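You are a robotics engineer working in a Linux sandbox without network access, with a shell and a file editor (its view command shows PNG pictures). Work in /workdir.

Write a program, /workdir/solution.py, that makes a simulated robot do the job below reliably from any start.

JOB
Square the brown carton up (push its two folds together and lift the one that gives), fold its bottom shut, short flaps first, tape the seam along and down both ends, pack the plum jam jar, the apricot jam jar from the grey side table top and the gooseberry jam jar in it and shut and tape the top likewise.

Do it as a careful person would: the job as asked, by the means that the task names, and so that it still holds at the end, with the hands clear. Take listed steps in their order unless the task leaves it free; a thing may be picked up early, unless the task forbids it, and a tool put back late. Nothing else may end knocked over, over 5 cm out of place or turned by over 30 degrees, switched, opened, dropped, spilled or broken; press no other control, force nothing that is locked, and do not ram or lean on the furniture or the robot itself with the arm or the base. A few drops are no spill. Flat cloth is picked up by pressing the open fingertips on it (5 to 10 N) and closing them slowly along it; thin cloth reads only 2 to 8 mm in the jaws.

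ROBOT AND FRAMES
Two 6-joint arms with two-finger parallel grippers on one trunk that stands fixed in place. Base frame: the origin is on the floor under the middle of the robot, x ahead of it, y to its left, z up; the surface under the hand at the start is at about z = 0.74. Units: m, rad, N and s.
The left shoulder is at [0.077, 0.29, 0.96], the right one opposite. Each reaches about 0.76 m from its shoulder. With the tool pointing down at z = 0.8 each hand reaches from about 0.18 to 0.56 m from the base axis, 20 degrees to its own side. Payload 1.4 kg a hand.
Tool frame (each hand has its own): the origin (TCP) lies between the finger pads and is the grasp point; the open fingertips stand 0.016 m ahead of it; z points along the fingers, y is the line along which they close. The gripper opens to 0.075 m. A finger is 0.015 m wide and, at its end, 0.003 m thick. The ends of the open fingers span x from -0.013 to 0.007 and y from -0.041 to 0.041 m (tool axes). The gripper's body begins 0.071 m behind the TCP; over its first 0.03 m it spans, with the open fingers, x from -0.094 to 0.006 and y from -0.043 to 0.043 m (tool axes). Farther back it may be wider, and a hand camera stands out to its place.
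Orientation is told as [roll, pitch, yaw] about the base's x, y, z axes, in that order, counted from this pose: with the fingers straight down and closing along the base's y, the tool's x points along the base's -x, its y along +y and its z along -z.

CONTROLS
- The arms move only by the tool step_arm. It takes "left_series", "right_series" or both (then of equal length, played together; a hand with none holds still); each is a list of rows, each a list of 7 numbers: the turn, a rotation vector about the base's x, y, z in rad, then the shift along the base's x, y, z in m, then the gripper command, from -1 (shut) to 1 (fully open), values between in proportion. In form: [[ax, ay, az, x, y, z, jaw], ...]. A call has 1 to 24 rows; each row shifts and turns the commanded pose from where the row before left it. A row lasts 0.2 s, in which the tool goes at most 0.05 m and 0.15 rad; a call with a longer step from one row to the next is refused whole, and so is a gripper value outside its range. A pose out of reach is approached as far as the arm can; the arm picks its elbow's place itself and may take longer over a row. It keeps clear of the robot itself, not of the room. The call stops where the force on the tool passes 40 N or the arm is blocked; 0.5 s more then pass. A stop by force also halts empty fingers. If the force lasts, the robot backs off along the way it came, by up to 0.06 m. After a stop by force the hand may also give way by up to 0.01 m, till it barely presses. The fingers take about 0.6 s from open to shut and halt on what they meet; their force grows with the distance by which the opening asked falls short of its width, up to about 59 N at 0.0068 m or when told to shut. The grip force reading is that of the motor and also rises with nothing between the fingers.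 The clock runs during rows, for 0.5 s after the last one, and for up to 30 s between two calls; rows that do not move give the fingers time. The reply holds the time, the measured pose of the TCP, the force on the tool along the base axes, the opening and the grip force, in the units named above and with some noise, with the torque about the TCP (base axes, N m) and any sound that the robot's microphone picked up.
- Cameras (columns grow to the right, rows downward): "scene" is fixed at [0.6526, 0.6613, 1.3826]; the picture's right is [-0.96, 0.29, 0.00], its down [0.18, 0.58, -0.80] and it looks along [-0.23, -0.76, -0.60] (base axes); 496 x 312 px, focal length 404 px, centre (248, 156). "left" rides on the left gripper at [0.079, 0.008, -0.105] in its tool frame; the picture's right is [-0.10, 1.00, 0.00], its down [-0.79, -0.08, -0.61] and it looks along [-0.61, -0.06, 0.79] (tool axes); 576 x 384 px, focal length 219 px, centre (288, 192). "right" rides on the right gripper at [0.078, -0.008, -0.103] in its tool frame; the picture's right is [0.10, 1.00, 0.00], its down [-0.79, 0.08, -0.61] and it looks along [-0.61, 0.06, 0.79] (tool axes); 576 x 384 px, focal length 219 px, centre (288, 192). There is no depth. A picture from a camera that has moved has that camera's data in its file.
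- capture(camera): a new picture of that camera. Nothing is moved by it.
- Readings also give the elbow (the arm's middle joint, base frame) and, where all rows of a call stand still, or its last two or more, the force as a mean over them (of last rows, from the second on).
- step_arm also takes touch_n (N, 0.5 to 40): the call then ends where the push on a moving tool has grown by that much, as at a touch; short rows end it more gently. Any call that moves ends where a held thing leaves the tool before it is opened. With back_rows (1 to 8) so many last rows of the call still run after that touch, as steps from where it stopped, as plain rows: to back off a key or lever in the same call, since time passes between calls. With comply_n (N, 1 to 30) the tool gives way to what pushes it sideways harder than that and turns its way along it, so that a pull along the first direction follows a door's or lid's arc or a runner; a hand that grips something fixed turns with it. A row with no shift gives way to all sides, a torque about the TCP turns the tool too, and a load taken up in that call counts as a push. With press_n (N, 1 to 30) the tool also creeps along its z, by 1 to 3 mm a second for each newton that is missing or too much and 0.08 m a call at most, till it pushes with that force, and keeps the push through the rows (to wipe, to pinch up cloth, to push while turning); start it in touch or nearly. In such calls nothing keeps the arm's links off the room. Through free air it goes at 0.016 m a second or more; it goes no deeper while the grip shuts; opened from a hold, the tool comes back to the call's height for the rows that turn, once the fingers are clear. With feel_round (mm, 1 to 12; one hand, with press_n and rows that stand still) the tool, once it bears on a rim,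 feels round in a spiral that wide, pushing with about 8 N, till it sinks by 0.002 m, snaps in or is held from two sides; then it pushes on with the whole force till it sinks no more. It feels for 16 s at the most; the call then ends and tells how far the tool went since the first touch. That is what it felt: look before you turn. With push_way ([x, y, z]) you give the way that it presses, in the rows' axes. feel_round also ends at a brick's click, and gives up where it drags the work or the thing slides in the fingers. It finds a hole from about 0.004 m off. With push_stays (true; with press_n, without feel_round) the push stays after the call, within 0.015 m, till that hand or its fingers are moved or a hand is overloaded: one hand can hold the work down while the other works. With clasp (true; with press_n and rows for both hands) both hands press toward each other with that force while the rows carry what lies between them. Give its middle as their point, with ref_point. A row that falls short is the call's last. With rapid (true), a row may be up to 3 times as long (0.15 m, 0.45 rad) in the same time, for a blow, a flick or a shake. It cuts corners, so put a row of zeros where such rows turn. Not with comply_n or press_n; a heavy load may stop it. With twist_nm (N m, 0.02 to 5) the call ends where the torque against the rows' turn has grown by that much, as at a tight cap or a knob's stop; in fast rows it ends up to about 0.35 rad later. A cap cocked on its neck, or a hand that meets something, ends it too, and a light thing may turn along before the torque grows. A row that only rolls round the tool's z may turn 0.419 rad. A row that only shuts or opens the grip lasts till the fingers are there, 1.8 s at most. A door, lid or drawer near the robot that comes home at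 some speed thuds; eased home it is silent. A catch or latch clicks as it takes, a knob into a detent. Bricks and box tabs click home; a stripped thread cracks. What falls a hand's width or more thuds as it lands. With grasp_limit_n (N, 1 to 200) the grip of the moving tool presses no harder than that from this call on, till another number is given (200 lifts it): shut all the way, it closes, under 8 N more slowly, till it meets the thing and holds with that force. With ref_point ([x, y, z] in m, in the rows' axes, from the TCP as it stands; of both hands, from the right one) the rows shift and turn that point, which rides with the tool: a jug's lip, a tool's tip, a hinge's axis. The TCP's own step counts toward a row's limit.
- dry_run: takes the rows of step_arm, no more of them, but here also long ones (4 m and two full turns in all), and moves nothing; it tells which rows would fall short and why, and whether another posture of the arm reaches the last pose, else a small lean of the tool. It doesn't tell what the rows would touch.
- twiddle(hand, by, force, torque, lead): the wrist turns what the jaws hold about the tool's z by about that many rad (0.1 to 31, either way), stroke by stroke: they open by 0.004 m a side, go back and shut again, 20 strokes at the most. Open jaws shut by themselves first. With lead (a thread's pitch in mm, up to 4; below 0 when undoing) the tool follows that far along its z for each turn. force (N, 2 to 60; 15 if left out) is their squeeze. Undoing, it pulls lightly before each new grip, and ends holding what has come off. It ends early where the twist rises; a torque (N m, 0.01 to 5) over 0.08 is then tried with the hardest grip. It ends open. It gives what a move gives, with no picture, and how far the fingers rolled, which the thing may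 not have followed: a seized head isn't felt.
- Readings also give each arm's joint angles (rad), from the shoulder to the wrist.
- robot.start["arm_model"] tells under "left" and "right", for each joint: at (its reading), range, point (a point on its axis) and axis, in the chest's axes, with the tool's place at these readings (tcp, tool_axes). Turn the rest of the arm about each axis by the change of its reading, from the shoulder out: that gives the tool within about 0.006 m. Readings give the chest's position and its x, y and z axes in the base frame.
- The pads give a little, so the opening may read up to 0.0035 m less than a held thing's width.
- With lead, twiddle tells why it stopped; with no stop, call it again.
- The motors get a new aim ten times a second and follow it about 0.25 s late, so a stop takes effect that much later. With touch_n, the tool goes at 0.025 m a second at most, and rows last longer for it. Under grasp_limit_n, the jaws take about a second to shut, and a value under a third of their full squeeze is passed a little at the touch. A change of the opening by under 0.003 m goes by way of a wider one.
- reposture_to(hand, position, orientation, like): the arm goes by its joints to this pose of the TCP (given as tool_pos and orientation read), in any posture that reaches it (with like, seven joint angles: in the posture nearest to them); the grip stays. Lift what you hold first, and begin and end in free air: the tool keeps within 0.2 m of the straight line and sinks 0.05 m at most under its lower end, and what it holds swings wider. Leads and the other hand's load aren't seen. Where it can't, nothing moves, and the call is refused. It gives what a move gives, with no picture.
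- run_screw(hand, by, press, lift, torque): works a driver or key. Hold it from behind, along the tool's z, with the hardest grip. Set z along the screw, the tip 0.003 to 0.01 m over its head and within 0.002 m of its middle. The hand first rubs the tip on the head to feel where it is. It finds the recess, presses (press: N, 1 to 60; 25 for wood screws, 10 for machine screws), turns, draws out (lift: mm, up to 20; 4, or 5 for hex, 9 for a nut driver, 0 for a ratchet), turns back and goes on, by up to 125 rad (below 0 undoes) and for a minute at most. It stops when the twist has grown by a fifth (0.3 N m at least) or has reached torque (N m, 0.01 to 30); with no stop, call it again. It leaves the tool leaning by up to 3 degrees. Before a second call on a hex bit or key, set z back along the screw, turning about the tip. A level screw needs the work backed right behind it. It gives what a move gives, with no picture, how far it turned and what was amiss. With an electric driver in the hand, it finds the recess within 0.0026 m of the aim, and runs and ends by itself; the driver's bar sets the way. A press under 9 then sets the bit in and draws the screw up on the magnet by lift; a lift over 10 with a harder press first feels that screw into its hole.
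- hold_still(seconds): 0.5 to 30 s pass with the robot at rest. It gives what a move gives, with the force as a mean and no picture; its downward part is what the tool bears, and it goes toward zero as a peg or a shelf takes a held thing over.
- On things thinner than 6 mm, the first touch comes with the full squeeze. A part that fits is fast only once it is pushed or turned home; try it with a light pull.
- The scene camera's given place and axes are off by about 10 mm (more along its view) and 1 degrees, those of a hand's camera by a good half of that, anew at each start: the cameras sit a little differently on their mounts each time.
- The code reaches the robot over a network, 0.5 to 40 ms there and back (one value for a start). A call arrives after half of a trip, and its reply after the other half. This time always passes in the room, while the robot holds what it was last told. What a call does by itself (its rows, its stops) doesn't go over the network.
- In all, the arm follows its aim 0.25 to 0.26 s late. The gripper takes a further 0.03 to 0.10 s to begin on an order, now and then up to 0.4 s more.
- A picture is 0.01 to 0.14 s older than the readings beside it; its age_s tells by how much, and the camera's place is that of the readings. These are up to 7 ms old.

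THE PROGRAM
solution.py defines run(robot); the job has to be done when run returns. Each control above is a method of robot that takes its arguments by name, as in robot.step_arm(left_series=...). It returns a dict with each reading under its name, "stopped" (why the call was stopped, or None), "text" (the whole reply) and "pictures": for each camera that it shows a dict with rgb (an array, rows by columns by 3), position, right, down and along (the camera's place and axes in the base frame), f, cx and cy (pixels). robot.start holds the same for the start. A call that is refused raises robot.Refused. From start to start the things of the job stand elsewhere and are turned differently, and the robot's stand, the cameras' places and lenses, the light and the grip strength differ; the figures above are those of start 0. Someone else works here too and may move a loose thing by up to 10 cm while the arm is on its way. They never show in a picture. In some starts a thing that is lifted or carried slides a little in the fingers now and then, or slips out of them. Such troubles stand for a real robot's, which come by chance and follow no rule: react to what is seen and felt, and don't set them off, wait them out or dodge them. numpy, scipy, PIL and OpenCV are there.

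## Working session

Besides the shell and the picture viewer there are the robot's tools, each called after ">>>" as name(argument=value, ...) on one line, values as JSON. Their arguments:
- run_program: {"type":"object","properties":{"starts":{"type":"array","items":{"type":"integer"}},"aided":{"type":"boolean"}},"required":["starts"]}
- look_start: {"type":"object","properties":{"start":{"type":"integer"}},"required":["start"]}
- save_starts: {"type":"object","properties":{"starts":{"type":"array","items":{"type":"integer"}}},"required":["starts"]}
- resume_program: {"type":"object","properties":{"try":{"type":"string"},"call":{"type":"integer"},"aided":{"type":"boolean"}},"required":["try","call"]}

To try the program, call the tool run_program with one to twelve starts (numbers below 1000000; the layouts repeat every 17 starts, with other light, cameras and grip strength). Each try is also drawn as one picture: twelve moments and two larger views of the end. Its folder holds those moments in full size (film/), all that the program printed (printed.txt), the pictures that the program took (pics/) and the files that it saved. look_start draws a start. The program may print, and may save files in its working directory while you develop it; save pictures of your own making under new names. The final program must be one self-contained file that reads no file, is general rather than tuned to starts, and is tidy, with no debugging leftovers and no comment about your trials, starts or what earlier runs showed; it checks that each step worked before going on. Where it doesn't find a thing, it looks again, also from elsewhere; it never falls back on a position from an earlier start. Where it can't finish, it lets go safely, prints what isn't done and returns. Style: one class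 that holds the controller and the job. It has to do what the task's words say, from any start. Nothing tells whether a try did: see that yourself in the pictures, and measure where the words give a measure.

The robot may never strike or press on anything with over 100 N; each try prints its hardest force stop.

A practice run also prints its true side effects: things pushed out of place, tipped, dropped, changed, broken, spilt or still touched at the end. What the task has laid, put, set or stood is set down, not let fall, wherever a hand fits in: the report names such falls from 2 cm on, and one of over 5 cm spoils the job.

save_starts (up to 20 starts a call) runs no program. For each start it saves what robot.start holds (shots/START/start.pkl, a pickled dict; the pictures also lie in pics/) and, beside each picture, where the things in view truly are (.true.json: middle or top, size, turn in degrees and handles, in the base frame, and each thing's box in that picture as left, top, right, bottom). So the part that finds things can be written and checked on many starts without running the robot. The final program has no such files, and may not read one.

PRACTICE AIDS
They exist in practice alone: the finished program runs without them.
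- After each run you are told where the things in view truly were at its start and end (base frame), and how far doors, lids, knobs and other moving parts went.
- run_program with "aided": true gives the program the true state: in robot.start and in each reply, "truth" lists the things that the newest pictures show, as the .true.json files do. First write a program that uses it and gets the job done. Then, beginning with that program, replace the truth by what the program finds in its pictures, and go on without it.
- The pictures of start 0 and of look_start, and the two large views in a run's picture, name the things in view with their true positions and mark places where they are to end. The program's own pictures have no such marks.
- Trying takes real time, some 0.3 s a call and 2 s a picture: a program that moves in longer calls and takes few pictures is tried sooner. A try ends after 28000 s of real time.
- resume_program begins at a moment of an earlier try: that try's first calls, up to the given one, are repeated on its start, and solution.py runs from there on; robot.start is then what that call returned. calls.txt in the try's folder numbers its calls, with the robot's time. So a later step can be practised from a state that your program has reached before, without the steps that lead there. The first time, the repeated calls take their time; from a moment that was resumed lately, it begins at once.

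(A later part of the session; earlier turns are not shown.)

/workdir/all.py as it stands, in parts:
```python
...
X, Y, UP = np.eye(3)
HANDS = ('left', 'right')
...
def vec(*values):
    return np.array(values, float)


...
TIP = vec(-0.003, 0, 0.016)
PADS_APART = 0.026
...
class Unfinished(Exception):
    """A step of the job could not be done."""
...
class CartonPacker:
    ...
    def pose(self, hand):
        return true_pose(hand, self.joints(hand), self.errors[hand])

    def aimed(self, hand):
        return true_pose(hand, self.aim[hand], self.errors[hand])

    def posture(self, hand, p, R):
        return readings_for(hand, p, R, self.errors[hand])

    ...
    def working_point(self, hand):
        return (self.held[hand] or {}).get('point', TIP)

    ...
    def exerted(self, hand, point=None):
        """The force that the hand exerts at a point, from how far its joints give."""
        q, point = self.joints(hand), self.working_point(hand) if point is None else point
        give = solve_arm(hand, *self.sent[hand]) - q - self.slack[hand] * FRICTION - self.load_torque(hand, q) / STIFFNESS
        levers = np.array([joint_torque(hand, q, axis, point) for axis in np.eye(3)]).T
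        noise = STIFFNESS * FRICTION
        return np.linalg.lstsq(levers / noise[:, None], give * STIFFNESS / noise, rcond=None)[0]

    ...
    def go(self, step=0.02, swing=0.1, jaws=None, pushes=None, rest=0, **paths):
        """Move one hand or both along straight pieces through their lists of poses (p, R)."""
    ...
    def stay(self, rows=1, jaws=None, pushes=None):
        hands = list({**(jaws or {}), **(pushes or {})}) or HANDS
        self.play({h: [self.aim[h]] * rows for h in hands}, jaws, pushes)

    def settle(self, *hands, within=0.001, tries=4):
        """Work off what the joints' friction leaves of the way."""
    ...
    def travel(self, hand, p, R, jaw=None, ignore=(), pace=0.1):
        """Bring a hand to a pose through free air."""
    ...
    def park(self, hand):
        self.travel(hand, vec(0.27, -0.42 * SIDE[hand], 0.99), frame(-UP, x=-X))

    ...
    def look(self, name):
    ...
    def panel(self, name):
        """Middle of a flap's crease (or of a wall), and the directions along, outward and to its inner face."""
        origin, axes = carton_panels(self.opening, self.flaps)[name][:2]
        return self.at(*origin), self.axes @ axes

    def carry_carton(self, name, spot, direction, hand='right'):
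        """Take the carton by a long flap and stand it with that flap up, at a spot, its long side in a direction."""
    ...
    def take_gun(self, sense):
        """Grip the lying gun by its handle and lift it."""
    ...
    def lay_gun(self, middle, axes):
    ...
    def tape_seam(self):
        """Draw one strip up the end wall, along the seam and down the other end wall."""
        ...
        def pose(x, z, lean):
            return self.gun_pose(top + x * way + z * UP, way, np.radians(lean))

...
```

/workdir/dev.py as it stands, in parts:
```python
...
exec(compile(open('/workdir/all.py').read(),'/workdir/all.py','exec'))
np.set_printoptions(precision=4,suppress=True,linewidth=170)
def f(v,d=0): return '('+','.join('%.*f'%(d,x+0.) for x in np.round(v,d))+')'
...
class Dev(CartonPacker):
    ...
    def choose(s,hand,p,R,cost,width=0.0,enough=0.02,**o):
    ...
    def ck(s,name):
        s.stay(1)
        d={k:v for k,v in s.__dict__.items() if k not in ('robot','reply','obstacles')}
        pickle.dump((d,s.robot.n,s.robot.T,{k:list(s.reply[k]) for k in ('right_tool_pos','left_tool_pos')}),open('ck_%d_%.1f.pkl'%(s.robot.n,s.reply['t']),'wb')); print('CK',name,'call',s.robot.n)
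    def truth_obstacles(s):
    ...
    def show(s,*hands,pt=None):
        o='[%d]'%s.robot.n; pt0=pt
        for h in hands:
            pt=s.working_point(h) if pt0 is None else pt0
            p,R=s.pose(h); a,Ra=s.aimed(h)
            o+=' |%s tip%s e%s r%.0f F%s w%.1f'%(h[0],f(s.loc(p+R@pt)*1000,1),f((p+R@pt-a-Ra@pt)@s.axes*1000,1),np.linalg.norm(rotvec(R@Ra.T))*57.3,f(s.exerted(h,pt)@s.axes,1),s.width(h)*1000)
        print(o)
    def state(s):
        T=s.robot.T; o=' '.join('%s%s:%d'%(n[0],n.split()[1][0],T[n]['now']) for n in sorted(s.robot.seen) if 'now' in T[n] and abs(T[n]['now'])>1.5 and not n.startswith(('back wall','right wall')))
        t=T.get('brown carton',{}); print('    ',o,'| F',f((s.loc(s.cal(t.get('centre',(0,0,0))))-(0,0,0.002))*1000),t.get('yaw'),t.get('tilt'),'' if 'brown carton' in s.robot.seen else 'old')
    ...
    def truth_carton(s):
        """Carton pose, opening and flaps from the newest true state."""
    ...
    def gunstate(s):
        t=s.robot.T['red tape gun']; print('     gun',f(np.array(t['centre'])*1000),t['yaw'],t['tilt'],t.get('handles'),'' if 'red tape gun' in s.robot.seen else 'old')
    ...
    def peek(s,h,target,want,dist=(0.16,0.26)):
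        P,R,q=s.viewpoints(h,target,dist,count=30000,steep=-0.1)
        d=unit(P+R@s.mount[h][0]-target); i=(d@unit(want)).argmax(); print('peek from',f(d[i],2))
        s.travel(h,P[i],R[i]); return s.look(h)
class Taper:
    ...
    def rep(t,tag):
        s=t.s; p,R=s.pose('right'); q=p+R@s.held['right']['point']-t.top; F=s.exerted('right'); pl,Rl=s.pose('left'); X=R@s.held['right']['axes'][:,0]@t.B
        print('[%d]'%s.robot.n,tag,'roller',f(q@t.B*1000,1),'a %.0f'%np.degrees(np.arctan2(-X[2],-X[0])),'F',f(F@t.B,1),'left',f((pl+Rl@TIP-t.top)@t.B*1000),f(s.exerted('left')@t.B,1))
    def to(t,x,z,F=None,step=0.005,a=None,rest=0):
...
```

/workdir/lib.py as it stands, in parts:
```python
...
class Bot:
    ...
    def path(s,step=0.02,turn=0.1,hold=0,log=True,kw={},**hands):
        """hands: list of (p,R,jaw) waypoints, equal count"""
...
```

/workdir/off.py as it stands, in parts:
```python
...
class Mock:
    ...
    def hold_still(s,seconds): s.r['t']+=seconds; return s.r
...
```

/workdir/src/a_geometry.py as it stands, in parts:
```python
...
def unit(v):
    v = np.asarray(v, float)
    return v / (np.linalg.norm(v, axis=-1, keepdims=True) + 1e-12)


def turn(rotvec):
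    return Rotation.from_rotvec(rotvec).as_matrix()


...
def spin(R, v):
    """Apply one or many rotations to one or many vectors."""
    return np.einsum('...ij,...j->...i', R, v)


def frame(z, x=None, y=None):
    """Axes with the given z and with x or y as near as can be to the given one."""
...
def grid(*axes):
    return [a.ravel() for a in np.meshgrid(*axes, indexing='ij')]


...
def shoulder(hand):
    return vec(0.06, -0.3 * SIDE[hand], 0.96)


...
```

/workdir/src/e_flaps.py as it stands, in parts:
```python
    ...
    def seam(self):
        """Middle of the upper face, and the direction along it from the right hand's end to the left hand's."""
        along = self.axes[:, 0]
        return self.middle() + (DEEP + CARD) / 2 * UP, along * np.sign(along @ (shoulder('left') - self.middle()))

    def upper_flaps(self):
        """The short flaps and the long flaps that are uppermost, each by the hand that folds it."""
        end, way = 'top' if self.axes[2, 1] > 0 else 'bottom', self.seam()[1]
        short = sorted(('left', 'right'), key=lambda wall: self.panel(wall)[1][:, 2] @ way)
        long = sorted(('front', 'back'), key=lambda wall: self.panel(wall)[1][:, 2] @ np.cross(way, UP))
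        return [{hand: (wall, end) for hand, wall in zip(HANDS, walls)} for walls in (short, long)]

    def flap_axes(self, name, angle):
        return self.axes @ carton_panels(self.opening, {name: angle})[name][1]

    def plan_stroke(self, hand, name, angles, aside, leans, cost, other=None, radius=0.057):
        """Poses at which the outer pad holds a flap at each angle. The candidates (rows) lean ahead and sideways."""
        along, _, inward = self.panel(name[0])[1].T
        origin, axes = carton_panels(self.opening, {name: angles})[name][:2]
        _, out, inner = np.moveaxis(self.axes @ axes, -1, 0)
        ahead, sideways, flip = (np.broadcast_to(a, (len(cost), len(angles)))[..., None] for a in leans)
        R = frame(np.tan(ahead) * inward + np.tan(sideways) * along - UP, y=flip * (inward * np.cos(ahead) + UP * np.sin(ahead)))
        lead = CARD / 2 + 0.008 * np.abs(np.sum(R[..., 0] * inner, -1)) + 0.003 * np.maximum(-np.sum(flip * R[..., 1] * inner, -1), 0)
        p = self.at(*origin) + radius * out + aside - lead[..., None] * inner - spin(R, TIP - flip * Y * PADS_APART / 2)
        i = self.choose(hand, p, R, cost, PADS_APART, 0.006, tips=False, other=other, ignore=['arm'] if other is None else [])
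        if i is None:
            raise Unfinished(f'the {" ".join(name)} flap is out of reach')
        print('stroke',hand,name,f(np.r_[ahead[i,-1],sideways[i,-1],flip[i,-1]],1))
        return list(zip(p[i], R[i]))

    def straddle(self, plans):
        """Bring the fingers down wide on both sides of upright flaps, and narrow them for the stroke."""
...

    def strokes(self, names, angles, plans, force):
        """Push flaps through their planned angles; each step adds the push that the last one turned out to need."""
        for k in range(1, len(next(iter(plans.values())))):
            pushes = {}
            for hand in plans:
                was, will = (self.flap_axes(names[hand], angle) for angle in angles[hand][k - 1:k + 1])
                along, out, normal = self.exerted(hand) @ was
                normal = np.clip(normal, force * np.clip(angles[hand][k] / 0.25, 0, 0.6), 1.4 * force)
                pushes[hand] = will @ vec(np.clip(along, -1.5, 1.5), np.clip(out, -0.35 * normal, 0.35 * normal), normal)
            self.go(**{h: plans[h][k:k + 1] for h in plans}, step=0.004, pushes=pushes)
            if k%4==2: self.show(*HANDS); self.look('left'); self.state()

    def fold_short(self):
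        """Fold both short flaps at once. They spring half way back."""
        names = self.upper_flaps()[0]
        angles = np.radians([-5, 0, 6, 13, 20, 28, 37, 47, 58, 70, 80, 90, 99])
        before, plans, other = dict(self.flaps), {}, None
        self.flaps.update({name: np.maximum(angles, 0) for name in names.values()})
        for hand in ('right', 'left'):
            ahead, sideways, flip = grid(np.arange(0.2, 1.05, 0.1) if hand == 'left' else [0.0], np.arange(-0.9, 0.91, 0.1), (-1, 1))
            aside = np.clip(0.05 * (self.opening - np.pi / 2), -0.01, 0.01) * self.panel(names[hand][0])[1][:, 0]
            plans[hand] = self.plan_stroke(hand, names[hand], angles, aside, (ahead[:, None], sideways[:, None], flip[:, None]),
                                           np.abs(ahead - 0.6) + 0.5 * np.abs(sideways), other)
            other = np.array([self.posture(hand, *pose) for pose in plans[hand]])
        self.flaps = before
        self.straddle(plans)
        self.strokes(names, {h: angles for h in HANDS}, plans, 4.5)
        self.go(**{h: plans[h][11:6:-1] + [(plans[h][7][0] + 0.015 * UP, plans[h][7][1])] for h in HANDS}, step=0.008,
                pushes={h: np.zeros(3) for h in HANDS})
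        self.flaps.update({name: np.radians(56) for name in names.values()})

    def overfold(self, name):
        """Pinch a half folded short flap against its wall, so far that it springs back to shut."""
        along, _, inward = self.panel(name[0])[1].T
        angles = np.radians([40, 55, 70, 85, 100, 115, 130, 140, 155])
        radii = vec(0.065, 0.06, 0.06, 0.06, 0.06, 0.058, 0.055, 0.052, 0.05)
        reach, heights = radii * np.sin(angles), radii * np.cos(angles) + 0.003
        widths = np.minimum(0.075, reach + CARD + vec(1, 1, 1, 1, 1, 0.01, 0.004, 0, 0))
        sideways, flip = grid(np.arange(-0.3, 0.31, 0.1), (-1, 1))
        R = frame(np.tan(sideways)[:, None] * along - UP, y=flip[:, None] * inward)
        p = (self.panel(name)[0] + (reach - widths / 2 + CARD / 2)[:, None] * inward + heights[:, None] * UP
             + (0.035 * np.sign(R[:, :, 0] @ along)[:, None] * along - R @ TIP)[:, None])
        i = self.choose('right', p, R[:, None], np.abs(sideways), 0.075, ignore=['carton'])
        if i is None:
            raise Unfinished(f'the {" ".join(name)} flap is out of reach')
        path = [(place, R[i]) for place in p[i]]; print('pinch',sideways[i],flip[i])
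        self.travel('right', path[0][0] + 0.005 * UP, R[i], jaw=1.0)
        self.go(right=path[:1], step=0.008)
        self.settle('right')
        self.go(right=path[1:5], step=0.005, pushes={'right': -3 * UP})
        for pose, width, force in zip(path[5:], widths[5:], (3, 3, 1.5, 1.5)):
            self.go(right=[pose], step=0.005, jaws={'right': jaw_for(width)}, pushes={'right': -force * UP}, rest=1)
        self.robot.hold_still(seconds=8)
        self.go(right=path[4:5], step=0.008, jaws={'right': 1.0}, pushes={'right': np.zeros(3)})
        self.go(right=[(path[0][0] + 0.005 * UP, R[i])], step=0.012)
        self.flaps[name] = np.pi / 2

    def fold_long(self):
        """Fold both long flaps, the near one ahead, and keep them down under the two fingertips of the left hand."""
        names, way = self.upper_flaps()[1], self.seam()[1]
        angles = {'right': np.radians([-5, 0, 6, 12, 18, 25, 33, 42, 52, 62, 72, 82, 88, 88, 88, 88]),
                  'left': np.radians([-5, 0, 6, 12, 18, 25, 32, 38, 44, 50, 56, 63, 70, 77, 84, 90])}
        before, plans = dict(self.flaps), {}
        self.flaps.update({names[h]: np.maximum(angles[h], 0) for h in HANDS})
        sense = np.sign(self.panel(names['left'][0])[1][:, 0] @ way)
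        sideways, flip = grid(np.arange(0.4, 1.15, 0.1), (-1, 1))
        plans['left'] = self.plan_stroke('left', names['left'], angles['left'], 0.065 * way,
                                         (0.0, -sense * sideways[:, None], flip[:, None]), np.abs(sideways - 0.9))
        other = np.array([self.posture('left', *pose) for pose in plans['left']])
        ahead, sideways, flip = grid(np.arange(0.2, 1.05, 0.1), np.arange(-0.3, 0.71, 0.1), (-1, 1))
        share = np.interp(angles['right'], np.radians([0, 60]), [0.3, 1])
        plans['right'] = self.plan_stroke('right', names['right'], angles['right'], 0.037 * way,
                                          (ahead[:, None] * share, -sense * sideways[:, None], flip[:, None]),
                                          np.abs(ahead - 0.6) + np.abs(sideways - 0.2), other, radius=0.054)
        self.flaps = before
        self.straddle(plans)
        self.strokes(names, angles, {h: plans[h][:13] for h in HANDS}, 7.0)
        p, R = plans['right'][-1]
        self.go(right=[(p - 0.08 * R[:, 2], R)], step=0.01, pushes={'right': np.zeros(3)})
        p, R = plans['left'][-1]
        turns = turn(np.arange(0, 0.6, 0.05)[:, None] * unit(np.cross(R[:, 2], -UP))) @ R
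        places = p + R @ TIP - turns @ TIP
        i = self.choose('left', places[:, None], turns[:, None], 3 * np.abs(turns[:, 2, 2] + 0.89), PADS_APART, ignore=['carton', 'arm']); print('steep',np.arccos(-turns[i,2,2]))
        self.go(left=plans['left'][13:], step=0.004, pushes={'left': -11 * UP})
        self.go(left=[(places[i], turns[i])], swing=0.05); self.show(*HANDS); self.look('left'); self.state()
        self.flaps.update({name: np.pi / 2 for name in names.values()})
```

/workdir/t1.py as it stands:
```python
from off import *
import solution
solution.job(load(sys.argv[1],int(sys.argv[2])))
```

```bash
cd /workdir; head -14 runs/051_start2/printed.txt; grep -n "stroke\|\]" runs/045_start2/printed.txt | head -40
```

```text
stroke left ('back', 'bottom') (0.0,0.8,-1.0)
stroke right ('front', 'bottom') (0.6,0.1,1.0)
[254] |l tip(61.1,-105.9,129.0) e(0.9,-1.0,-0.6) r0 F(-1.0,0.9,-2.9) w26.3 |r tip(36.4,-106.1,19.2) e(-0.6,-1.3,1.1) r0 F(0.1,-0.3,3.1) w26.3
     bb:1 fb:7 lb:93 lw:87 rb:86 | F (-2,0,-1) -27.0 90 
[260] |l tip(60.9,-100.5,116.7) e(0.7,-1.5,9.7) r2 F(-3.1,7.3,-6.1) w26.7 |r tip(37.3,-101.1,38.9) e(0.3,-1.2,-2.2) r1 F(1.0,4.0,6.8) w26.3
     bb:14 fb:29 lb:93 lw:87 rb:87 | F (-2,0,-1) -26.0 90 
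[266] |l tip(60.3,-85.0,98.6) e(0.1,0.5,9.2) r3 F(-2.1,8.6,-8.0) w26.7 |r tip(38.6,-70.3,55.6) e(1.6,5.0,-7.4) r2 F(1.5,2.8,3.7) w26.0
     bb:34 fb:75 ft:6 lb:93 lw:87 rb:88 | F (-2,0,-8) -26.0 90 
steep 0.45024649011632734
[273] |l tip(55.2,-71.8,83.3) e(-4.9,-16.0,7.3) r4 F(-1.9,16.4,-2.2) w27.6 |r tip(30.8,-127.7,21.4) e(0.4,-0.5,-0.1) r0 F(-0.1,0.2,0.4) w25.9
     bb:55 fb:45 lb:93 lw:87 rb:88 | F (-2,0,-20) -28.0 90 
CK long call 276
     truth 11 res 0.9 moved (-9,-18,0) (0.0,0.0,0.4) open 87.2 fb:45 rb:88 bb:55 lb:93
CK ready call 282
1:stroke left ('back', 'bottom') (0.0,0.8,-1.0)
2:stroke right ('front', 'bottom') (0.6,0.2,1.0)
3:[242] |l tip(58.7,-103.7,135.6) e(0.4,1.3,0.8) r0 F(0.1,-0.2,-0.4) w26.0 |r tip(37.7,-103.8,10.3) e(0.6,0.5,-2.2) r0 F(-0.5,-0.8,-0.3) w26.4
5:[246] |l tip(59.2,-102.8,122.5) e(1.0,1.6,-1.6) r0 F(-0.6,0.6,-4.1) w26.4 |r tip(31.9,-105.6,24.2) e(-5.1,-0.8,1.0) r1 F(0.8,-0.8,3.9) w26.8
7:[250] |l tip(58.7,-101.8,120.2) e(0.5,-0.3,7.4) r2 F(-2.0,2.0,-5.6) w26.5 |r tip(33.6,-104.7,29.3) e(-3.4,-2.0,-4.9) r1 F(2.7,2.1,6.7) w26.9
9:[254] |l tip(58.8,-98.7,106.7) e(0.5,-2.4,4.6) r1 F(-2.2,4.5,-7.3) w26.7 |r tip(34.2,-94.5,46.4) e(-2.8,1.7,-0.8) r1 F(1.9,3.4,5.7) w26.7
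11:[258] |l tip(58.6,-88.7,90.3) e(0.3,0.8,-3.0) r1 F(-1.4,5.1,-6.2) w26.5 |r tip(35.8,-82.0,55.0) e(-1.2,1.8,-3.7) r1 F(2.0,4.2,5.1) w26.5
13:[262] |l tip(57.5,-79.2,77.6) e(-0.7,1.0,-7.7) r1 F(-0.2,4.5,-4.6) w26.3 |r tip(36.7,-61.7,60.0) e(-0.4,5.6,-5.6) r1 F(1.6,4.0,2.5) w26.3
15:[266] |l tip(55.2,-72.6,76.3) e(-3.0,-4.4,-2.7) r1 F(-0.5,5.6,-2.2) w26.3 |r tip(37.0,-58.4,62.3) e(0.0,3.5,-4.2) r1 F(1.6,3.3,1.7) w25.6
17:[270] |l tip(50.6,-68.7,83.2) e(-7.6,-12.9,7.4) r3 F(-1.1,8.0,-2.8) w26.3 |r tip(37.0,-58.3,62.3) e(-0.1,3.6,-4.2) r1 F(1.6,3.3,1.7) w25.5
19:[274] |l tip(58.3,-54.4,82.5) e(0.1,1.3,6.7) r2 F(1.2,8.5,-1.5) w26.0 |r tip(24.4,-128.3,20.2) e(0.5,-1.1,-2.0) r0 F(0.1,0.1,0.3) w26.4
23:     gun (625,-240,993) 134.0 90 [[0.62, -0.235, 1.088]] 
```

```bash
cd /workdir; ls runs/040_start2 runs/044_start2; tail -n 12 runs/040_start2/*.py runs/044_start2/*.py 2>/dev/null | cut -c1-220; cat src/b_things.py | head -90
```

```text
runs/040_start2:
calls.txt
ck_113_242.5.pkl
ck_144_278.0.pkl
ck_180_338.8.pkl
film
film.png
pics
printed.txt
solution.py

runs/044_start2:
calls.txt
ck_234_442.4.pkl
ck_261_473.2.pkl
ck_284_506.5.pkl
film
film.png
pics
printed.txt
solution.py
==> runs/040_start2/solution.py <==
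import sys; sys.path.insert(0,'/workdir')
from dev import *
def job(s):
    s.truth_obstacles()
    s.carry_carton(('front','bottom'),vec(0.45,-0.02),np.radians(128)); s.park('right'); s.look('scene'); s.look('right'); s.truth_carton(); s.ck('station')
    s.fold_flaps('bottom'); s.park('left'); s.look('scene'); s.truth_carton(); s.ck('folded')
def run(robot): job(Dev(robot))

==> runs/044_start2/solution.py <==
import sys; sys.path.insert(0,'/workdir')
from dev import *
def job(s):
    s.truth_obstacles(); short,long=s.upper_flaps(); print(short,long)
    p,R=s.aimed('right'); s.go(right=[(p+0.04*UP,eased('right',p,R))])
    s.take_gun(-1); s.lay_gun(vec(0.36,-0.315,0.769),turn(-np.pi/2*UP)); s.look('right'); s.gunstate()
    s.carry_carton(long['right'],vec(0.47,-0.1),np.radians(128)); s.park('right'); s.look('scene'); s.truth_carton(); s.truth_obstacles(); s.ck('moved')
    s.fold_long(); s.ck('long')
    s.take_gun(1); s.look('scene'); s.truth_carton()
    top,way=s.seam()
    s.travel('right',*s.gun_pose(top-0.14*way-0.05*UP,way,1.68)); s.settle('right'); s.look('scene'); s.look('right'); s.look('left'); s.gunstate(); s.ck('ready')
def run(robot): job(Dev(robot))


# ---------------------------------------------------------------- the carton

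LONG, SHORT, DEEP, CARD, FLAP = 0.2, 0.14, 0.096, 0.004, 0.07
FLAT = np.radians(2)


def carton_panels(opening, flaps=None):
    """Panels by name as (origin, axes, low, high), in the frame of the front wall's outer face:
    x along the wall, y toward the top flaps, z into the carton. Flaps are named by wall and end."""
    rise = SHORT * vec(-np.cos(opening), 0, np.sin(opening))
    corners = [vec(-LONG / 2, 0, CARD), vec(LONG / 2, 0, CARD)]
    corners += [corners[1] + rise, corners[0] + rise]
    panels = {}
    for i, wall in enumerate(('front', 'left', 'back', 'right')):
        a, b = corners[i], corners[(i + 1) % 4]
        along, half = unit(b - a), np.linalg.norm(b - a) / 2
        inward = vec(-along[2], 0, along[0])
        panels[wall] = ((a + b) / 2, np.column_stack([along, Y, inward]),
                        vec(-half, -DEEP / 2, -CARD), vec(half, DEEP / 2, 0))
        crease, inset = (DEEP / 2 - CARD, 0.004) if i % 2 else (DEEP / 2, 0.003)
        for end, s in (('bottom', -1), ('top', 1)):
            angle = np.asarray((flaps or {}).get((wall, end), 0.0))[..., None]
            out = s * Y * np.cos(angle) + inward * np.sin(angle)
            face = inward * np.cos(angle) - s * Y * np.sin(angle)
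            panels[wall, end] = ((a + b) / 2 + s * crease * Y - inward * CARD / 2, np.stack([along + 0 * out, out, face], -1),
                                 vec(inset - half, 0, -CARD / 2), vec(half - inset, FLAP, CARD / 2))
    return panels


def flat_marks():
    """Points on the rim and the slots of the flat carton's upper layer, with the outward direction at each."""
    def top(u):
        return 2 * CARD + min(LONG / 2 - u, SHORT) * FLAT
    edges = [((-0.24, -0.044), (-0.24, 0.044), -X, False), ((0.1, -0.042), (0.1, 0.042), X, False)]
    for s in (-1, 1):
        edges += [((-0.235, s * 0.118), (-0.045, s * 0.118), s * Y, False),
                  ((-0.237, s * 0.052), (-0.237, s * 0.116), -X, False),
                  ((0.096, s * 0.052), (0.096, s * 0.11), X, False),
                  ((-0.043, s * 0.052), (-0.043, s * 0.116), X, True),
                  ((-0.036, s * 0.052), (-0.036, s * 0.11), -X, True)]
    marks = [((u, v, top(u)), outward, slot) for a, b, outward, slot in edges
             for u, v in np.linspace(a, b, int(np.linalg.norm(np.subtract(a, b)) / 0.005))]
    return [np.array(column) for column in zip(*marks)]


# ---------------------------------------------------------------- the tape gun

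# The gun's axes: x from the handle to the nose, y toward the roll, z up as it lies.
ROLL, ROLLER, ROLLER_RADIUS = vec(0.035, 0.007, 0), vec(0.142, -0.05, 0), 0.012
GUN_BALLS = np.array([(*(ROLL + 0.028 * heading(a)), 0.031) for a in np.arange(6) * np.pi / 3]
                     + [(*(ROLLER + z * UP), 0.014) for z in (-0.016, 0.016)] + [(0.11, -0.04, 0, 0.026)]
                     + [(x, -0.018, 0, 0.019) for x in (-0.138, -0.11, -0.08, -0.05)])


def gun_grip(sense):
    """The grasp point in the gun's axes, and those axes in the tool's, with the nose toward the tool's x or against it."""
    return vec(-0.042 if sense > 0 else -0.065, -0.018, -0.006), np.diag([sense, -sense, -1.0])


def gun_distance(Q):
    return np.minimum.reduce([post_distance(Q, ROLL, 0.055, 0.029), box_distance(Q, vec(-0.153, -0.03, -0.03), vec(0, -0.006, 0.019)),
                              box_distance(Q, vec(0.08, -0.062, -0.03), vec(0.154, -0.02, 0.027))])


# ---------------------------------------------------------------- pictures

def project(view, P):
    d = (P - view['place']) @ view['axes']
    return d[..., :2] / np.maximum(d[..., 2:], 1e-3) * view['f'] + view['centre']


def rays(view, pixels):
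    d = (np.asarray(pixels, float) - view['centre']) / view['f']
    return np.concatenate([d, np.ones(d.shape[:-1] + (1,))], -1) @ view['axes'].T


def onto_level(view, pixels, height):
    d = rays(view, pixels)
    return view['place'] + d * (height - view['place'][2]) / np.minimum(d[..., 2:], -1e-6)


def sample(image, pixels):
    return map_coordinates(image, [pixels[..., 1] - 0.5, pixels[..., 0] - 0.5], order=1, mode='nearest')


def in_sight(view, pixels, border=4):
    """Which pixels lie in the picture and are not covered by the camera's own hand."""
    u, v = pixels[..., 0], pixels[..., 1]
```

```bash
cd /workdir; python3 - <<'E'
p='src/e_flaps.py'; s=open(p).read()
s=s.replace('''    def plan_stroke(self, hand, name, angles, aside, leans, cost, other=None, radius=0.057):''','''    def plan_stroke(self, hand, name, angles, aside, leans, cost, other=None, radius=0.057, widths=PADS_APART):''')
s=s.replace("spin(R, TIP - flip * Y * PADS_APART / 2)","spin(R, TIP - flip * Y * np.reshape(widths, (-1, 1)) / 2)")
a=s.index("    def strokes(self"); b=s.index("    def fold_short")
s=s[:a]+'''    def lag(self, hand):
        """How far the hand's working point is from its aim."""
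        (p, R), (goal, G), point = self.pose(hand), self.aimed(hand), self.working_point(hand)
        return goal + G @ point - p - R @ point

    def strokes(self, names, angles, plans, force, steps):
        """Push flaps through planned steps. The hands wait for each other, and their sideways pushes cancel."""
        def needed(angle):
            return force * np.interp(angle, np.radians([-5, 0, 6, 20]), [0, 0.2, 0.6, 1])

        def reached(hand, k):
            return angles[hand][k] - self.lag(hand) @ self.flap_axes(names[hand], angles[hand][k])[:, 2] / 0.057

        for k in steps:
            for attempt in range(5):
                pushes = {}
                for h in names:
                    was = reached(h, k - (attempt == 0))
                    push = self.exerted(h) @ self.flap_axes(names[h], was)[:, 2] + needed(angles[h][k]) - needed(was)
                    pushes[h] = np.clip(push, 0.6 * needed(angles[h][k]), 1.5 * force) * self.flap_axes(names[h], angles[h][k])[:, 2]
                if len(names) == 2:
                    h = max(names, key=lambda h: angles[h][k])
                    out, limit = self.flap_axes(names[h], angles[h][k])[:, 1], 0.45 * np.linalg.norm(pushes[h])
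                    pushes[h] = pushes[h] + out * np.clip(-sum(pushes.values())[:2] @ out[:2] / (out[:2] @ out[:2] + 0.1), -limit, limit)
                self.go(**{h: plans[h][k:k + 1] for h in names}, step=0.004, pushes=pushes)
                print('   ',k,*['%s %d>%d'%(h[0],np.degrees(angles[h][k]),np.degrees(reached(h,k)))+f(self.exerted(h)@self.flap_axes(names[h],reached(h,k)),1) for h in names],file=LOG)
                if all(reached(h, k) > angles[h][k] - 0.08 for h in names):
                    break
            else:
                raise Unfinished('a flap does not give')
            if k%4==2: self.look('left'); self.state()

'''+s[b:]
s=s.replace("self.strokes(names, {h: angles for h in HANDS}, plans, 4.5)","self.strokes(names, {h: angles for h in HANDS}, plans, 4.5, range(1, len(angles)))")
s=s.replace("self.robot.hold_still(seconds=8)","self.robot.hold_still(seconds=20)")
a=s.index("    def fold_long")
s=s[:a]+'''    def fold_long(self, short=None):
        """Fold both long flaps, the near one ahead, and keep them down under the two fingertips of the left hand.
        A short flap that would spring up is first pressed down, till the near flap covers it."""
        names, way = self.upper_flaps()[1], self.seam()[1]
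        near = np.radians([-5, 0, 6, 12, 18, 25, 33, 42, 50, 58, 66, 77, 88])
        far = np.radians([-5, 0, 6, 12, 18, 25, 33, 40, 42, 42, 43, 48, 55, 62, 69, 76, 83, 90])
        wait = len(near) if short else 0
        angles = {'right': np.r_[near, [np.pi / 2] * (wait + len(far) - len(near))], 'left': far}
        before, plans = dict(self.flaps), {}
        sense = np.sign(self.panel(names['left'][0])[1][:, 0] @ way)
        sideways, flip = grid(np.arange(0.4, 1.15, 0.1), (-1, 1))
        self.flaps.update({names['right']: np.maximum(angles['right'][wait:], 0), names['left']: np.maximum(far, 0)})
        if short:
            self.flaps[short] = np.pi / 2
        plans['left'] = self.plan_stroke('left', names['left'], far, 0.065 * way,
                                         (0.0, -sense * sideways[:, None], flip[:, None]), np.abs(sideways - 0.9))
        pressing = self.plan_pressing(short, plans['left'][0][1]) if short else []
        other = np.array([self.posture('left', *pose) for pose in pressing[-1:] * wait + plans['left']])
        self.flaps.update({names['right']: np.maximum(angles['right'], 0), names['left']: np.r_[np.zeros(wait), np.maximum(far, 0)]})
        ahead, sideways, flip = grid(np.arange(0.2, 1.05, 0.1), np.arange(-0.3, 0.71, 0.1), (-1, 1))
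        share = np.interp(angles['right'], np.radians([0, 60]), [0.3, 1])
        plans['right'] = self.plan_stroke('right', names['right'], angles['right'], (0.02 if short else 0.037) * way,
                                          (ahead[:, None] * share, -sense * sideways[:, None], flip[:, None]),
                                          np.abs(ahead - 0.5) + np.abs(sideways - 0.2), other, 0.054,
                                          np.where(angles['right'] < np.pi / 2, PADS_APART, 0))
        self.flaps = before
        across = np.cross(way, UP)
        if short:
            self.travel('left', *pressing[0], jaw=-1.0)
            self.go(left=pressing[1:], step=0.005, pushes={'left': -5 * UP})
            self.stay(3, pushes={'left': -16 * UP - 2.5 * across}); self.show('left')
            self.flaps[short] = np.pi / 2
        moving = {h: names[h] for h in (('right',) if short else HANDS)}
        self.straddle({h: plans[h] for h in moving})
        self.strokes(moving, angles, plans, 7.0, range(1, len(near)))
        self.go(right=plans['right'][-1:], step=0.003, jaws={'right': -1.0}, pushes={'right': -9 * UP + 2 * across})
        self.flaps[names['right']] = np.pi / 2
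        if short:
            self.go(left=pressing[:1], step=0.008, pushes={'left': np.zeros(3)})
            self.straddle({'left': plans['left']})
            self.stay(2, pushes={'right': -17 * UP + 3.5 * across})
        self.strokes({'left': names['left']}, angles, plans, 7.0, range(len(near) - wait + bool(short), len(far) - 1))
        self.go(left=plans['left'][-1:], step=0.003, pushes={'left': -13 * UP}, rest=1); self.show(*HANDS); self.look('left'); self.state()
        self.flaps[names['left']] = np.pi / 2
        p, R = plans['right'][-1]
        self.go(right=[(p - 0.06 * R[:, 2], R)], step=0.01, pushes={'right': np.zeros(3)})
        p, R = plans['left'][-1]
        turns = turn(np.arange(0, 0.6, 0.05)[:, None] * unit(np.cross(R[:, 2], -UP))) @ R
        places = p + R @ TIP - turns @ TIP
        i = self.choose('left', places[:, None], turns[:, None], 3 * np.abs(turns[:, 2, 2] + 0.89), PADS_APART, ignore=['carton', 'arm']); print('steep',np.arccos(-turns[i,2,2]))
        self.go(left=[(places[i], turns[i])], swing=0.05); self.show('left'); self.look('left'); self.state()

    def plan_pressing(self, name, R):
        """Poses that take a half folded short flap down onto the jars under the shut fingers."""
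        angles = np.radians([25, 50, 70, 90, 104])
        out = self.flap_axes(name, angles)[..., 1]
        tips = self.panel(name)[0] + 0.05 * out + 0.02 * np.cross(self.seam()[1], UP) + 0.005 * UP
        return [(tip - R @ TIP, R) for tip in tips]
'''
open(p,'w').write(s)
p='dev.py'; s=open(p).read()
s=s.replace("np.set_printoptions(","LOG=open('log.txt','w',buffering=1)\nnp.set_printoptions(")
s=s.replace("np.degrees(np.arctan2(-X[2],-X[0])),'F',f(F@t.B,1),'left',f((pl+Rl@TIP-t.top)@t.B*1000),f(s.exerted('left')@t.B,1))","np.degrees(np.arctan2(-X[2],-X[0])),'F',f(F@t.B,1),'left',f((pl+Rl@TIP-t.top)@t.B*1000),f(s.exerted('left')@t.B,1))")
open(p,'w').write(s)
E
cat > solution.py <<'E'
import sys; sys.path.insert(0,'/workdir')
from dev import *
def job(s):
    s.take_gun(-1); s.lay_gun(vec(0.36,-0.315,0.769),turn(-np.pi/2*UP)); s.look('right'); s.gunstate()
    s.carry_carton(('front','bottom'),vec(0.47,-0.08),np.radians(150)); s.park('right'); s.look('scene'); s.truth_carton(); s.truth_obstacles(); s.ck('station')
    short,long=s.upper_flaps()
    s.fold_short(); s.park('left'); s.look('scene'); s.truth_carton(); s.ck('short')
    s.overfold(short['left']); s.overfold(short['right']); s.park('right'); s.look('scene'); s.truth_carton(); s.ck('over')
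    s.fold_long(); s.ck('long')
    s.take_gun(1); s.look('scene'); s.truth_carton(); s.ck('ready')
    s.tape_seam(); s.look('scene'); s.truth_carton(); s.ck('taped')
    s.lay_gun(vec(0.36,-0.315,0.769),turn(-np.pi/2*UP)); s.park('right'); top,way=s.seam(); ac=np.cross(way,UP)
    s.peek('left',top+0.07*way,way*0.7+0.7*UP,(0.15,0.22)); s.park('left')
    s.peek('right',top-0.09*way,-way*0.7+0.5*UP-0.4*ac,(0.15,0.22)); s.look('scene'); s.truth_carton(); s.ck('seen')
def run(robot): job(Dev(robot))
E
python3 t1.py 036 80 | tail -12
```

```text
  no choice right feasible per column [16 30  0  0  0  0  0  0  0] all 0 of 1368
   best (-0.89,-0.87,-1.11,-0.96,-0.87,-0.87,-0.81,-0.88,-1.12) (0.56,2.17,0.23,-2.66,1.67,2.13)Traceback (most recent call last):
  File "/workdir/t1.py", line 3, in <module>
    solution.job(load(sys.argv[1],int(sys.argv[2])))
    ~~~~~~~~~~~~^^^^^^^^^^^^^^^^^^^^^^^^^^^^^^^^^^^^
  File "/workdir/solution.py", line 5, in job
    s.carry_carton(('front','bottom'),vec(0.47,-0.08),np.radians(150)); s.park('right'); s.look('scene'); s.truth_carton(); s.truth_obstacles(); s.ck('station')
    ~~~~~~~~~~~~~~^^^^^^^^^^^^^^^^^^^^^^^^^^^^^^^^^^^^^^^^^^^^^^^^^^^^
  File "/workdir/all.py", line 831, in carry_carton
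    raise Unfinished('the flap to carry the carton by is out of reach')
dev.Unfinished: the flap to carry the carton by is out of reach
```

```bash
cd /workdir; head -5 runs/040_start2/printed.txt; head -3 runs/040_start2/calls.txt | cut -c1-200; for r in 036 037 038 039; do ls runs/${r}_start2/ | grep ck; grep -h "carry" runs/${r}_start2/solution.py runs/${r}_start2/printed.txt| cut -c1-250; done
```

```text
carry -0.30000000000000016 0.0 -1 0.0 0.8924793733193468
     truth 6 res 1.0 moved (-4,0,1) (-0.1,-0.1,-0.2) open 81.4 
CK station call 113
short right 0.0 -0.40000000000000013 1
short left 0.6000000000000001 0.2999999999999997 -1
1 2.0 s step_arm
2 7.4 s step_arm
3 9.2 s step_arm
ck_100_216.4.pkl
ck_80_183.5.pkl
ck_143_250.4.pkl
ck_128_242.9.pkl
ck_131_247.6.pkl
ck_156_276.1.pkl
```

```bash
cd /workdir; sed -i "s/s.carry_carton(('front','bottom')/s.carry_carton(('back','bottom')/" solution.py; python3 t1.py 036 80 | tail -12; cat runs/036_start2/solution.py | tail -12 | cut -c1-250
```

```text
carry 0.49999999999999967 0.30000000000000004 1 0.0 -1.8382443461875226
stroke right ('left', 'bottom') (0.0,-0.6,1.0)
stroke left ('right', 'bottom') (0.6,-0.3,1.0)
pinch 0.10000000000000003 -1
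  no choice right feasible per column [0 1 1 2 2 2 2 2 2] all 0 of 14
   best (-0.27,0.08,0.24,0.35,0.42,0.46,0.48,0.48,0.46) (0.29,1.01,0.32,1.52,1.37,-0.68)
import sys; sys.path.insert(0,'/workdir')
from dev import *
def run(robot):
    s=Dev(robot); o,a=s.truth_flat(); s.gauge=(s.axes@a.T,s.origin-s.axes@a.T@o); u,v=s.axes[:,0],s.axes[:,1]
    s.square_up(); s.look('scene'); s.truth_carton(); s.truth_obstacles(); s.travel('left',vec(0.2,0.5,0.95),frame(-UP,x=-X)); s.ck('squared')
    s.stand_up('bottom',vec(0.42,0.04),np.radians(77)); s.park('right'); s.look('scene'); s.truth_carton(); s.ck('standing')Traceback (most recent call last):
  File "/workdir/t1.py", line 3, in <module>
    solution.job(load(sys.argv[1],int(sys.argv[2])))
    ~~~~~~~~~~~~^^^^^^^^^^^^^^^^^^^^^^^^^^^^^^^^^^^^
  File "/workdir/solution.py", line 8, in job
    s.overfold(short['left']); s.overfold(short['right']); s.park('right'); s.look('scene'); s.truth_carton(); s.ck('over')
                               ~~~~~~~~~~^^^^^^^^^^^^^^^^
  File "/workdir/all.py", line 949, in overfold
    raise Unfinished(f'the {" ".join(name)} flap is out of reach')
dev.Unfinished: the left bottom flap is out of reach
```

```bash
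cd /workdir; sed -n 22,200p src/a_geometry.py
```

```text
    return v / (np.linalg.norm(v, axis=-1, keepdims=True) + 1e-12)


def turn(rotvec):
    return Rotation.from_rotvec(rotvec).as_matrix()


def rotvec(R):
    return Rotation.from_matrix(R).as_rotvec()


def heading(angle):
    return vec(np.cos(angle), np.sin(angle), 0)


def bearing(v):
    return np.arctan2(v[..., 1], v[..., 0])


def spin(R, v):
    """Apply one or many rotations to one or many vectors."""
    return np.einsum('...ij,...j->...i', R, v)


def frame(z, x=None, y=None):
    """Axes with the given z and with x or y as near as can be to the given one."""
    z = unit(z)
    if x is None:
        x = np.cross(y, z)
    x = unit(x - z * np.sum(x * z, -1, keepdims=True))
    return np.stack([x, np.cross(z, x), z], -1)


def leaning(azimuth, tilt, roll):
    """Tool axes for fingers that lean by tilt from straight down toward azimuth."""
    azimuth, tilt, roll = (a[..., None] for a in np.broadcast_arrays(azimuth, tilt, roll))
    e = np.cos(azimuth) * X + np.sin(azimuth) * Y
    z, x = e * np.sin(tilt) - UP * np.cos(tilt), -e * np.cos(tilt) - UP * np.sin(tilt)
    return frame(z, x=x * np.cos(roll) + np.cross(z, x) * np.sin(roll))


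def grid(*axes):
    return [a.ravel() for a in np.meshgrid(*axes, indexing='ij')]


# ---------------------------------------------------------------- the arms

UPPER, FORE, BEND, KNUCKLE = 0.264, 0.25224, 0.24017, 0.0739
WRIST_TO_TCP = vec(0.044, 0, 0.1663)
LIMITS = np.array([[-2.583, 3.019], [-1.536, 2.059], [0.035, 3.054],
                   [-1.536, 1.536], [0.035, 3.107], [-2.059, 2.059]])
STIFFNESS = vec(80, 80, 80, 10, 10, 10)
FRICTION = vec(0.003, 0.006, 0.004, 0.005, 0.004, 0.004)
TIP = vec(-0.003, 0, 0.016)
PADS_APART = 0.026


def jaw_for(width):
    return width / 0.0375 - 1


def shoulder(hand):
    return vec(0.06, -0.3 * SIDE[hand], 0.96)


def chain(hand, q):
    """TCP, tool axes, a point on each joint's axis and the axes, for any number of postures."""
    side = SIDE[hand]
    a = [q[..., i, None] for i in range(6)]
    out = np.cos(side * a[0]) * X + np.sin(side * a[0]) * Y
    across = np.cos(side * a[0]) * Y - np.sin(side * a[0]) * X
    fore, pitch = a[1] + a[2] - BEND, a[1] + a[2] + a[3] - np.pi / 2
    ahead = np.cos(pitch) * out - np.sin(pitch) * UP
    under = -np.sin(pitch) * out - np.cos(pitch) * UP
    root = shoulder(hand) + 0.02 * out
    elbow = root + UPPER * (np.sin(a[1]) * out + np.cos(a[1]) * UP)
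    knuckle = elbow + FORE * (np.sin(fore) * out + np.cos(fore) * UP)
    wrist = knuckle + KNUCKLE * ahead
    z = np.sin(a[4]) * ahead + side * np.cos(a[4]) * across
    beside = np.sin(a[4]) * across - side * np.cos(a[4]) * ahead
    c, s = np.cos(side * a[5]), np.sin(side * a[5])
    R = np.stack([c * under + s * beside, c * beside - s * under, z], -1)
    points = np.stack([root - 0.02 * out, root, elbow, knuckle, wrist, wrist], -2)
    axes = np.stack([side * UP + 0 * out, across, across, across, side * under, side * z], -2)
    return wrist + R @ WRIST_TO_TCP, R, points, axes


def solve_arm(hand, p, R):
    """Joint angles for any number of tool poses; an elbow bent too little marks one out of reach."""
    side = SIDE[hand]
    w = p - R @ WRIST_TO_TCP - shoulder(hand)
    yaw = np.arctan2(w[..., 1], w[..., 0])
    c, s = np.cos(yaw)[..., None], np.sin(yaw)[..., None]
    out, across = c * X + s * Y, c * Y - s * X
    x, z = R[..., 0], R[..., 2]
    pitch = np.arctan2(-z[..., 2] + 0 * yaw, np.sum(z * out, -1))
    under = -np.sin(pitch)[..., None] * out - np.cos(pitch)[..., None] * UP
    roll = np.arctan2(np.sum(np.cross(under, x) * z, -1), np.sum(under * x, -1))
    r = np.hypot(w[..., 0], w[..., 1]) - 0.02 - KNUCKLE * np.cos(pitch)
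    height = w[..., 2] + KNUCKLE * np.sin(pitch)
    bend = np.arccos(np.clip((r * r + height ** 2 - UPPER ** 2 - FORE ** 2) / (2 * UPPER * FORE), -1, 1))
    lean = np.arctan2(r, height) - np.arctan2(FORE * np.sin(bend), UPPER + FORE * np.cos(bend))
    swing = np.arccos(np.clip(side * np.sum(z * across, -1), -1, 1))
    return np.stack([side * yaw, lean, bend + BEND, pitch + np.pi / 2 - lean - bend - BEND, swing, side * roll], -1)


def joint_margin(q):
    """How far (rad) a posture is from the joints' ends and from a stretched elbow."""
    return np.minimum(np.minimum(q - LIMITS[:, 0], LIMITS[:, 1] - q).min(-1), q[..., 2] - BEND - 0.35)


def eased(hand, p, R, by=0.25):
    """Tool axes tilted away from the shoulder, which the wrist needs when the hand is high."""
    return turn(by * unit(np.cross(p - shoulder(hand), UP))) @ R


def joint_torque(hand, q, force, point):
    """Torques with which the joints exert a force at a point given in tool axes."""
    p, R, points, axes = chain(hand, q)
    lever = (p + spin(R, point))[..., None, :] - points
    return np.sum(np.cross(axes, lever) * np.asarray(force)[..., None, :], -1)


def weight_torque(hand, q):
    """Torques with which the joints bear the arm's own weight."""
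    p, R, points, axes = chain(hand, q)
    middles = [(points[..., i, :] + points[..., i + 1, :]) / 2 for i in (1, 2, 3, 4)] + [p + R @ vec(-0.035, 0, -0.1)]
    torque = np.zeros(q.shape)
    for i, (mass, middle) in enumerate(zip((1.2, 0.9, 0.45, 0.4, 0.6), middles)):
        lever = middle[..., None, :] - points[..., :i + 2, :]
        torque[..., :i + 2] += 9.81 * mass * np.cross(axes[..., :i + 2, :], lever)[..., 2]
    return torque


# An arm's errors: joint zeros, camera shift and turn, give under weight, base shift and turn, focal length.
ERROR_MEAN = np.r_[np.zeros(12), 0.001, 0.0015, 0.009, 0.0, np.zeros(7)]
ERROR_SPREAD = np.r_[[0.04] * 6, [0.007] * 3, [0.01] * 3, 0.001, 0.002, 0.006, 0.015, [0.005] * 3, [0.01] * 3, 0.01]


def true_pose(hand, q, errors):
    """Where the tool truly is when the joints read q."""
    p, R = chain(hand, q + errors[:6] - np.r_[0, errors[12:16], 0] * weight_torque(hand, q))[:2]
    base = turn(errors[19:22])
    return shoulder(hand) + errors[16:19] + (p - shoulder(hand)) @ base.T, base @ R


def readings_for(hand, p, R, errors):
    """What the joints read when the tool truly is at p, R."""
    base = turn(errors[19:22])
    q = solve_arm(hand, shoulder(hand) + (p - shoulder(hand) - errors[16:19]) @ base, base.T @ R) - errors[:6]
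    return q + np.r_[0, errors[12:16], 0] * weight_torque(hand, q)


def hand_balls(hand, width):
    """Balls (x, y, z, radius in tool axes) that fill the hand, all but its fingertips."""
    balls = []
    for s in (-1, 1):
        for x, z, r in ((-0.001, -0.02, 0.005), (-0.018, -0.02, 0.005), (-0.002, -0.04, 0.007), (-0.004, -0.06, 0.01),
                        (-0.033, -0.048, 0.009), (-0.058, -0.064, 0.009), (-0.082, -0.07, 0.009)):
            balls.append((x, s * (width / 2 + r), z, r))
        for x in (-0.005, -0.044, -0.083):
            balls.append((x, s * max(0.034, width / 2 + 0.012), -0.086, 0.013))
    balls += [(x, 0, -0.086, 0.014) for x in (-0.005, -0.083)]
    balls += [(-0.044, 0, z, 0.032) for z in (-0.105, -0.135, -0.166)]
    balls += [(0.079, -0.008 * SIDE[hand], -0.104, 0.02), (0.045, 0, -0.12, 0.01), (0.01, 0, -0.125, 0.01)]
    return np.array(balls)


def box_distance(P, low, high):
    d = np.maximum(low - P, P - high)
    return np.linalg.norm(np.maximum(d, 0), axis=-1) + np.minimum(d.max(-1), 0)


def post_distance(P, middle, radius, top):
    d = np.stack([np.linalg.norm(P[..., :2] - middle[:2], axis=-1) - radius, P[..., 2] - top], -1)
    return np.linalg.norm(np.maximum(d, 0), axis=-1) + np.minimum(d.max(-1), 0)
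```

```bash
cd /workdir; python3 - <<'E'
p='src/e_flaps.py'; s=open(p).read()
a=s.index("        sideways, flip = grid(np.arange(-0.3, 0.31, 0.1), (-1, 1))\n        R = frame(np.tan(sideways)[:, None] * along - UP, y=flip[:, None] * inward)"); b=s.index("        self.go(right=path[:1], step=0.008)\n        self.settle('right')")
s=s[:a]+'''        sideways, flip, ease = grid(np.arange(-0.3, 0.31, 0.1), (-1, 1), np.arange(0, 0.5, 0.1))
        R = frame(np.tan(sideways)[:, None] * along - UP, y=flip[:, None] * inward)[:, None]
        tips = (self.panel(name)[0] + (reach + CARD / 2)[:, None] * inward + heights[:, None] * UP
                + 0.035 * np.sign(R[..., 0] @ along)[..., None] * along)
        outward = unit(np.cross(tips - shoulder('right'), UP)) * (ease[:, None] * np.maximum(heights, 0) / heights[0])[..., None]
        R = turn(outward.reshape(-1, 3)).reshape(tips.shape + (3,)) @ R
        p = tips - spin(R, TIP + (flip[:, None] * widths / 2)[..., None] * Y)
        i = self.choose('right', p, R, np.abs(sideways) + 0.7 * ease, 0.075, ignore=['carton'])
        if i is None:
            raise Unfinished(f'the {" ".join(name)} flap is out of reach')
        path = list(zip(p[i], R[i])); print('pinch',sideways[i],flip[i],ease[i])
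        self.travel('right', path[0][0] + 0.005 * UP, path[0][1], jaw=1.0)
'''+s[b:]
s=s.replace("self.go(right=[(path[0][0] + 0.005 * UP, R[i])], step=0.012)","self.go(right=[path[2], (path[0][0] + 0.005 * UP, path[0][1])], step=0.012)")
open(p,'w').write(s)
E
python3 t1.py 036 80 | tail -12
```

```text
carry 0.49999999999999967 0.30000000000000004 1 0.0 -1.8382443461875226
stroke right ('left', 'bottom') (0.0,-0.6,1.0)
stroke left ('right', 'bottom') (0.6,-0.3,1.0)
pinch 5.551115123125783e-17 -1 0.1
pinch -0.3 1 0.2
stroke left ('front', 'bottom') (0.0,0.8,-1.0)
stroke right ('back', 'bottom') (0.5,0.0,1.0)
steep 0.450946166168885
steady (0.300,1.100,-1.571,0.075,0.083)
```

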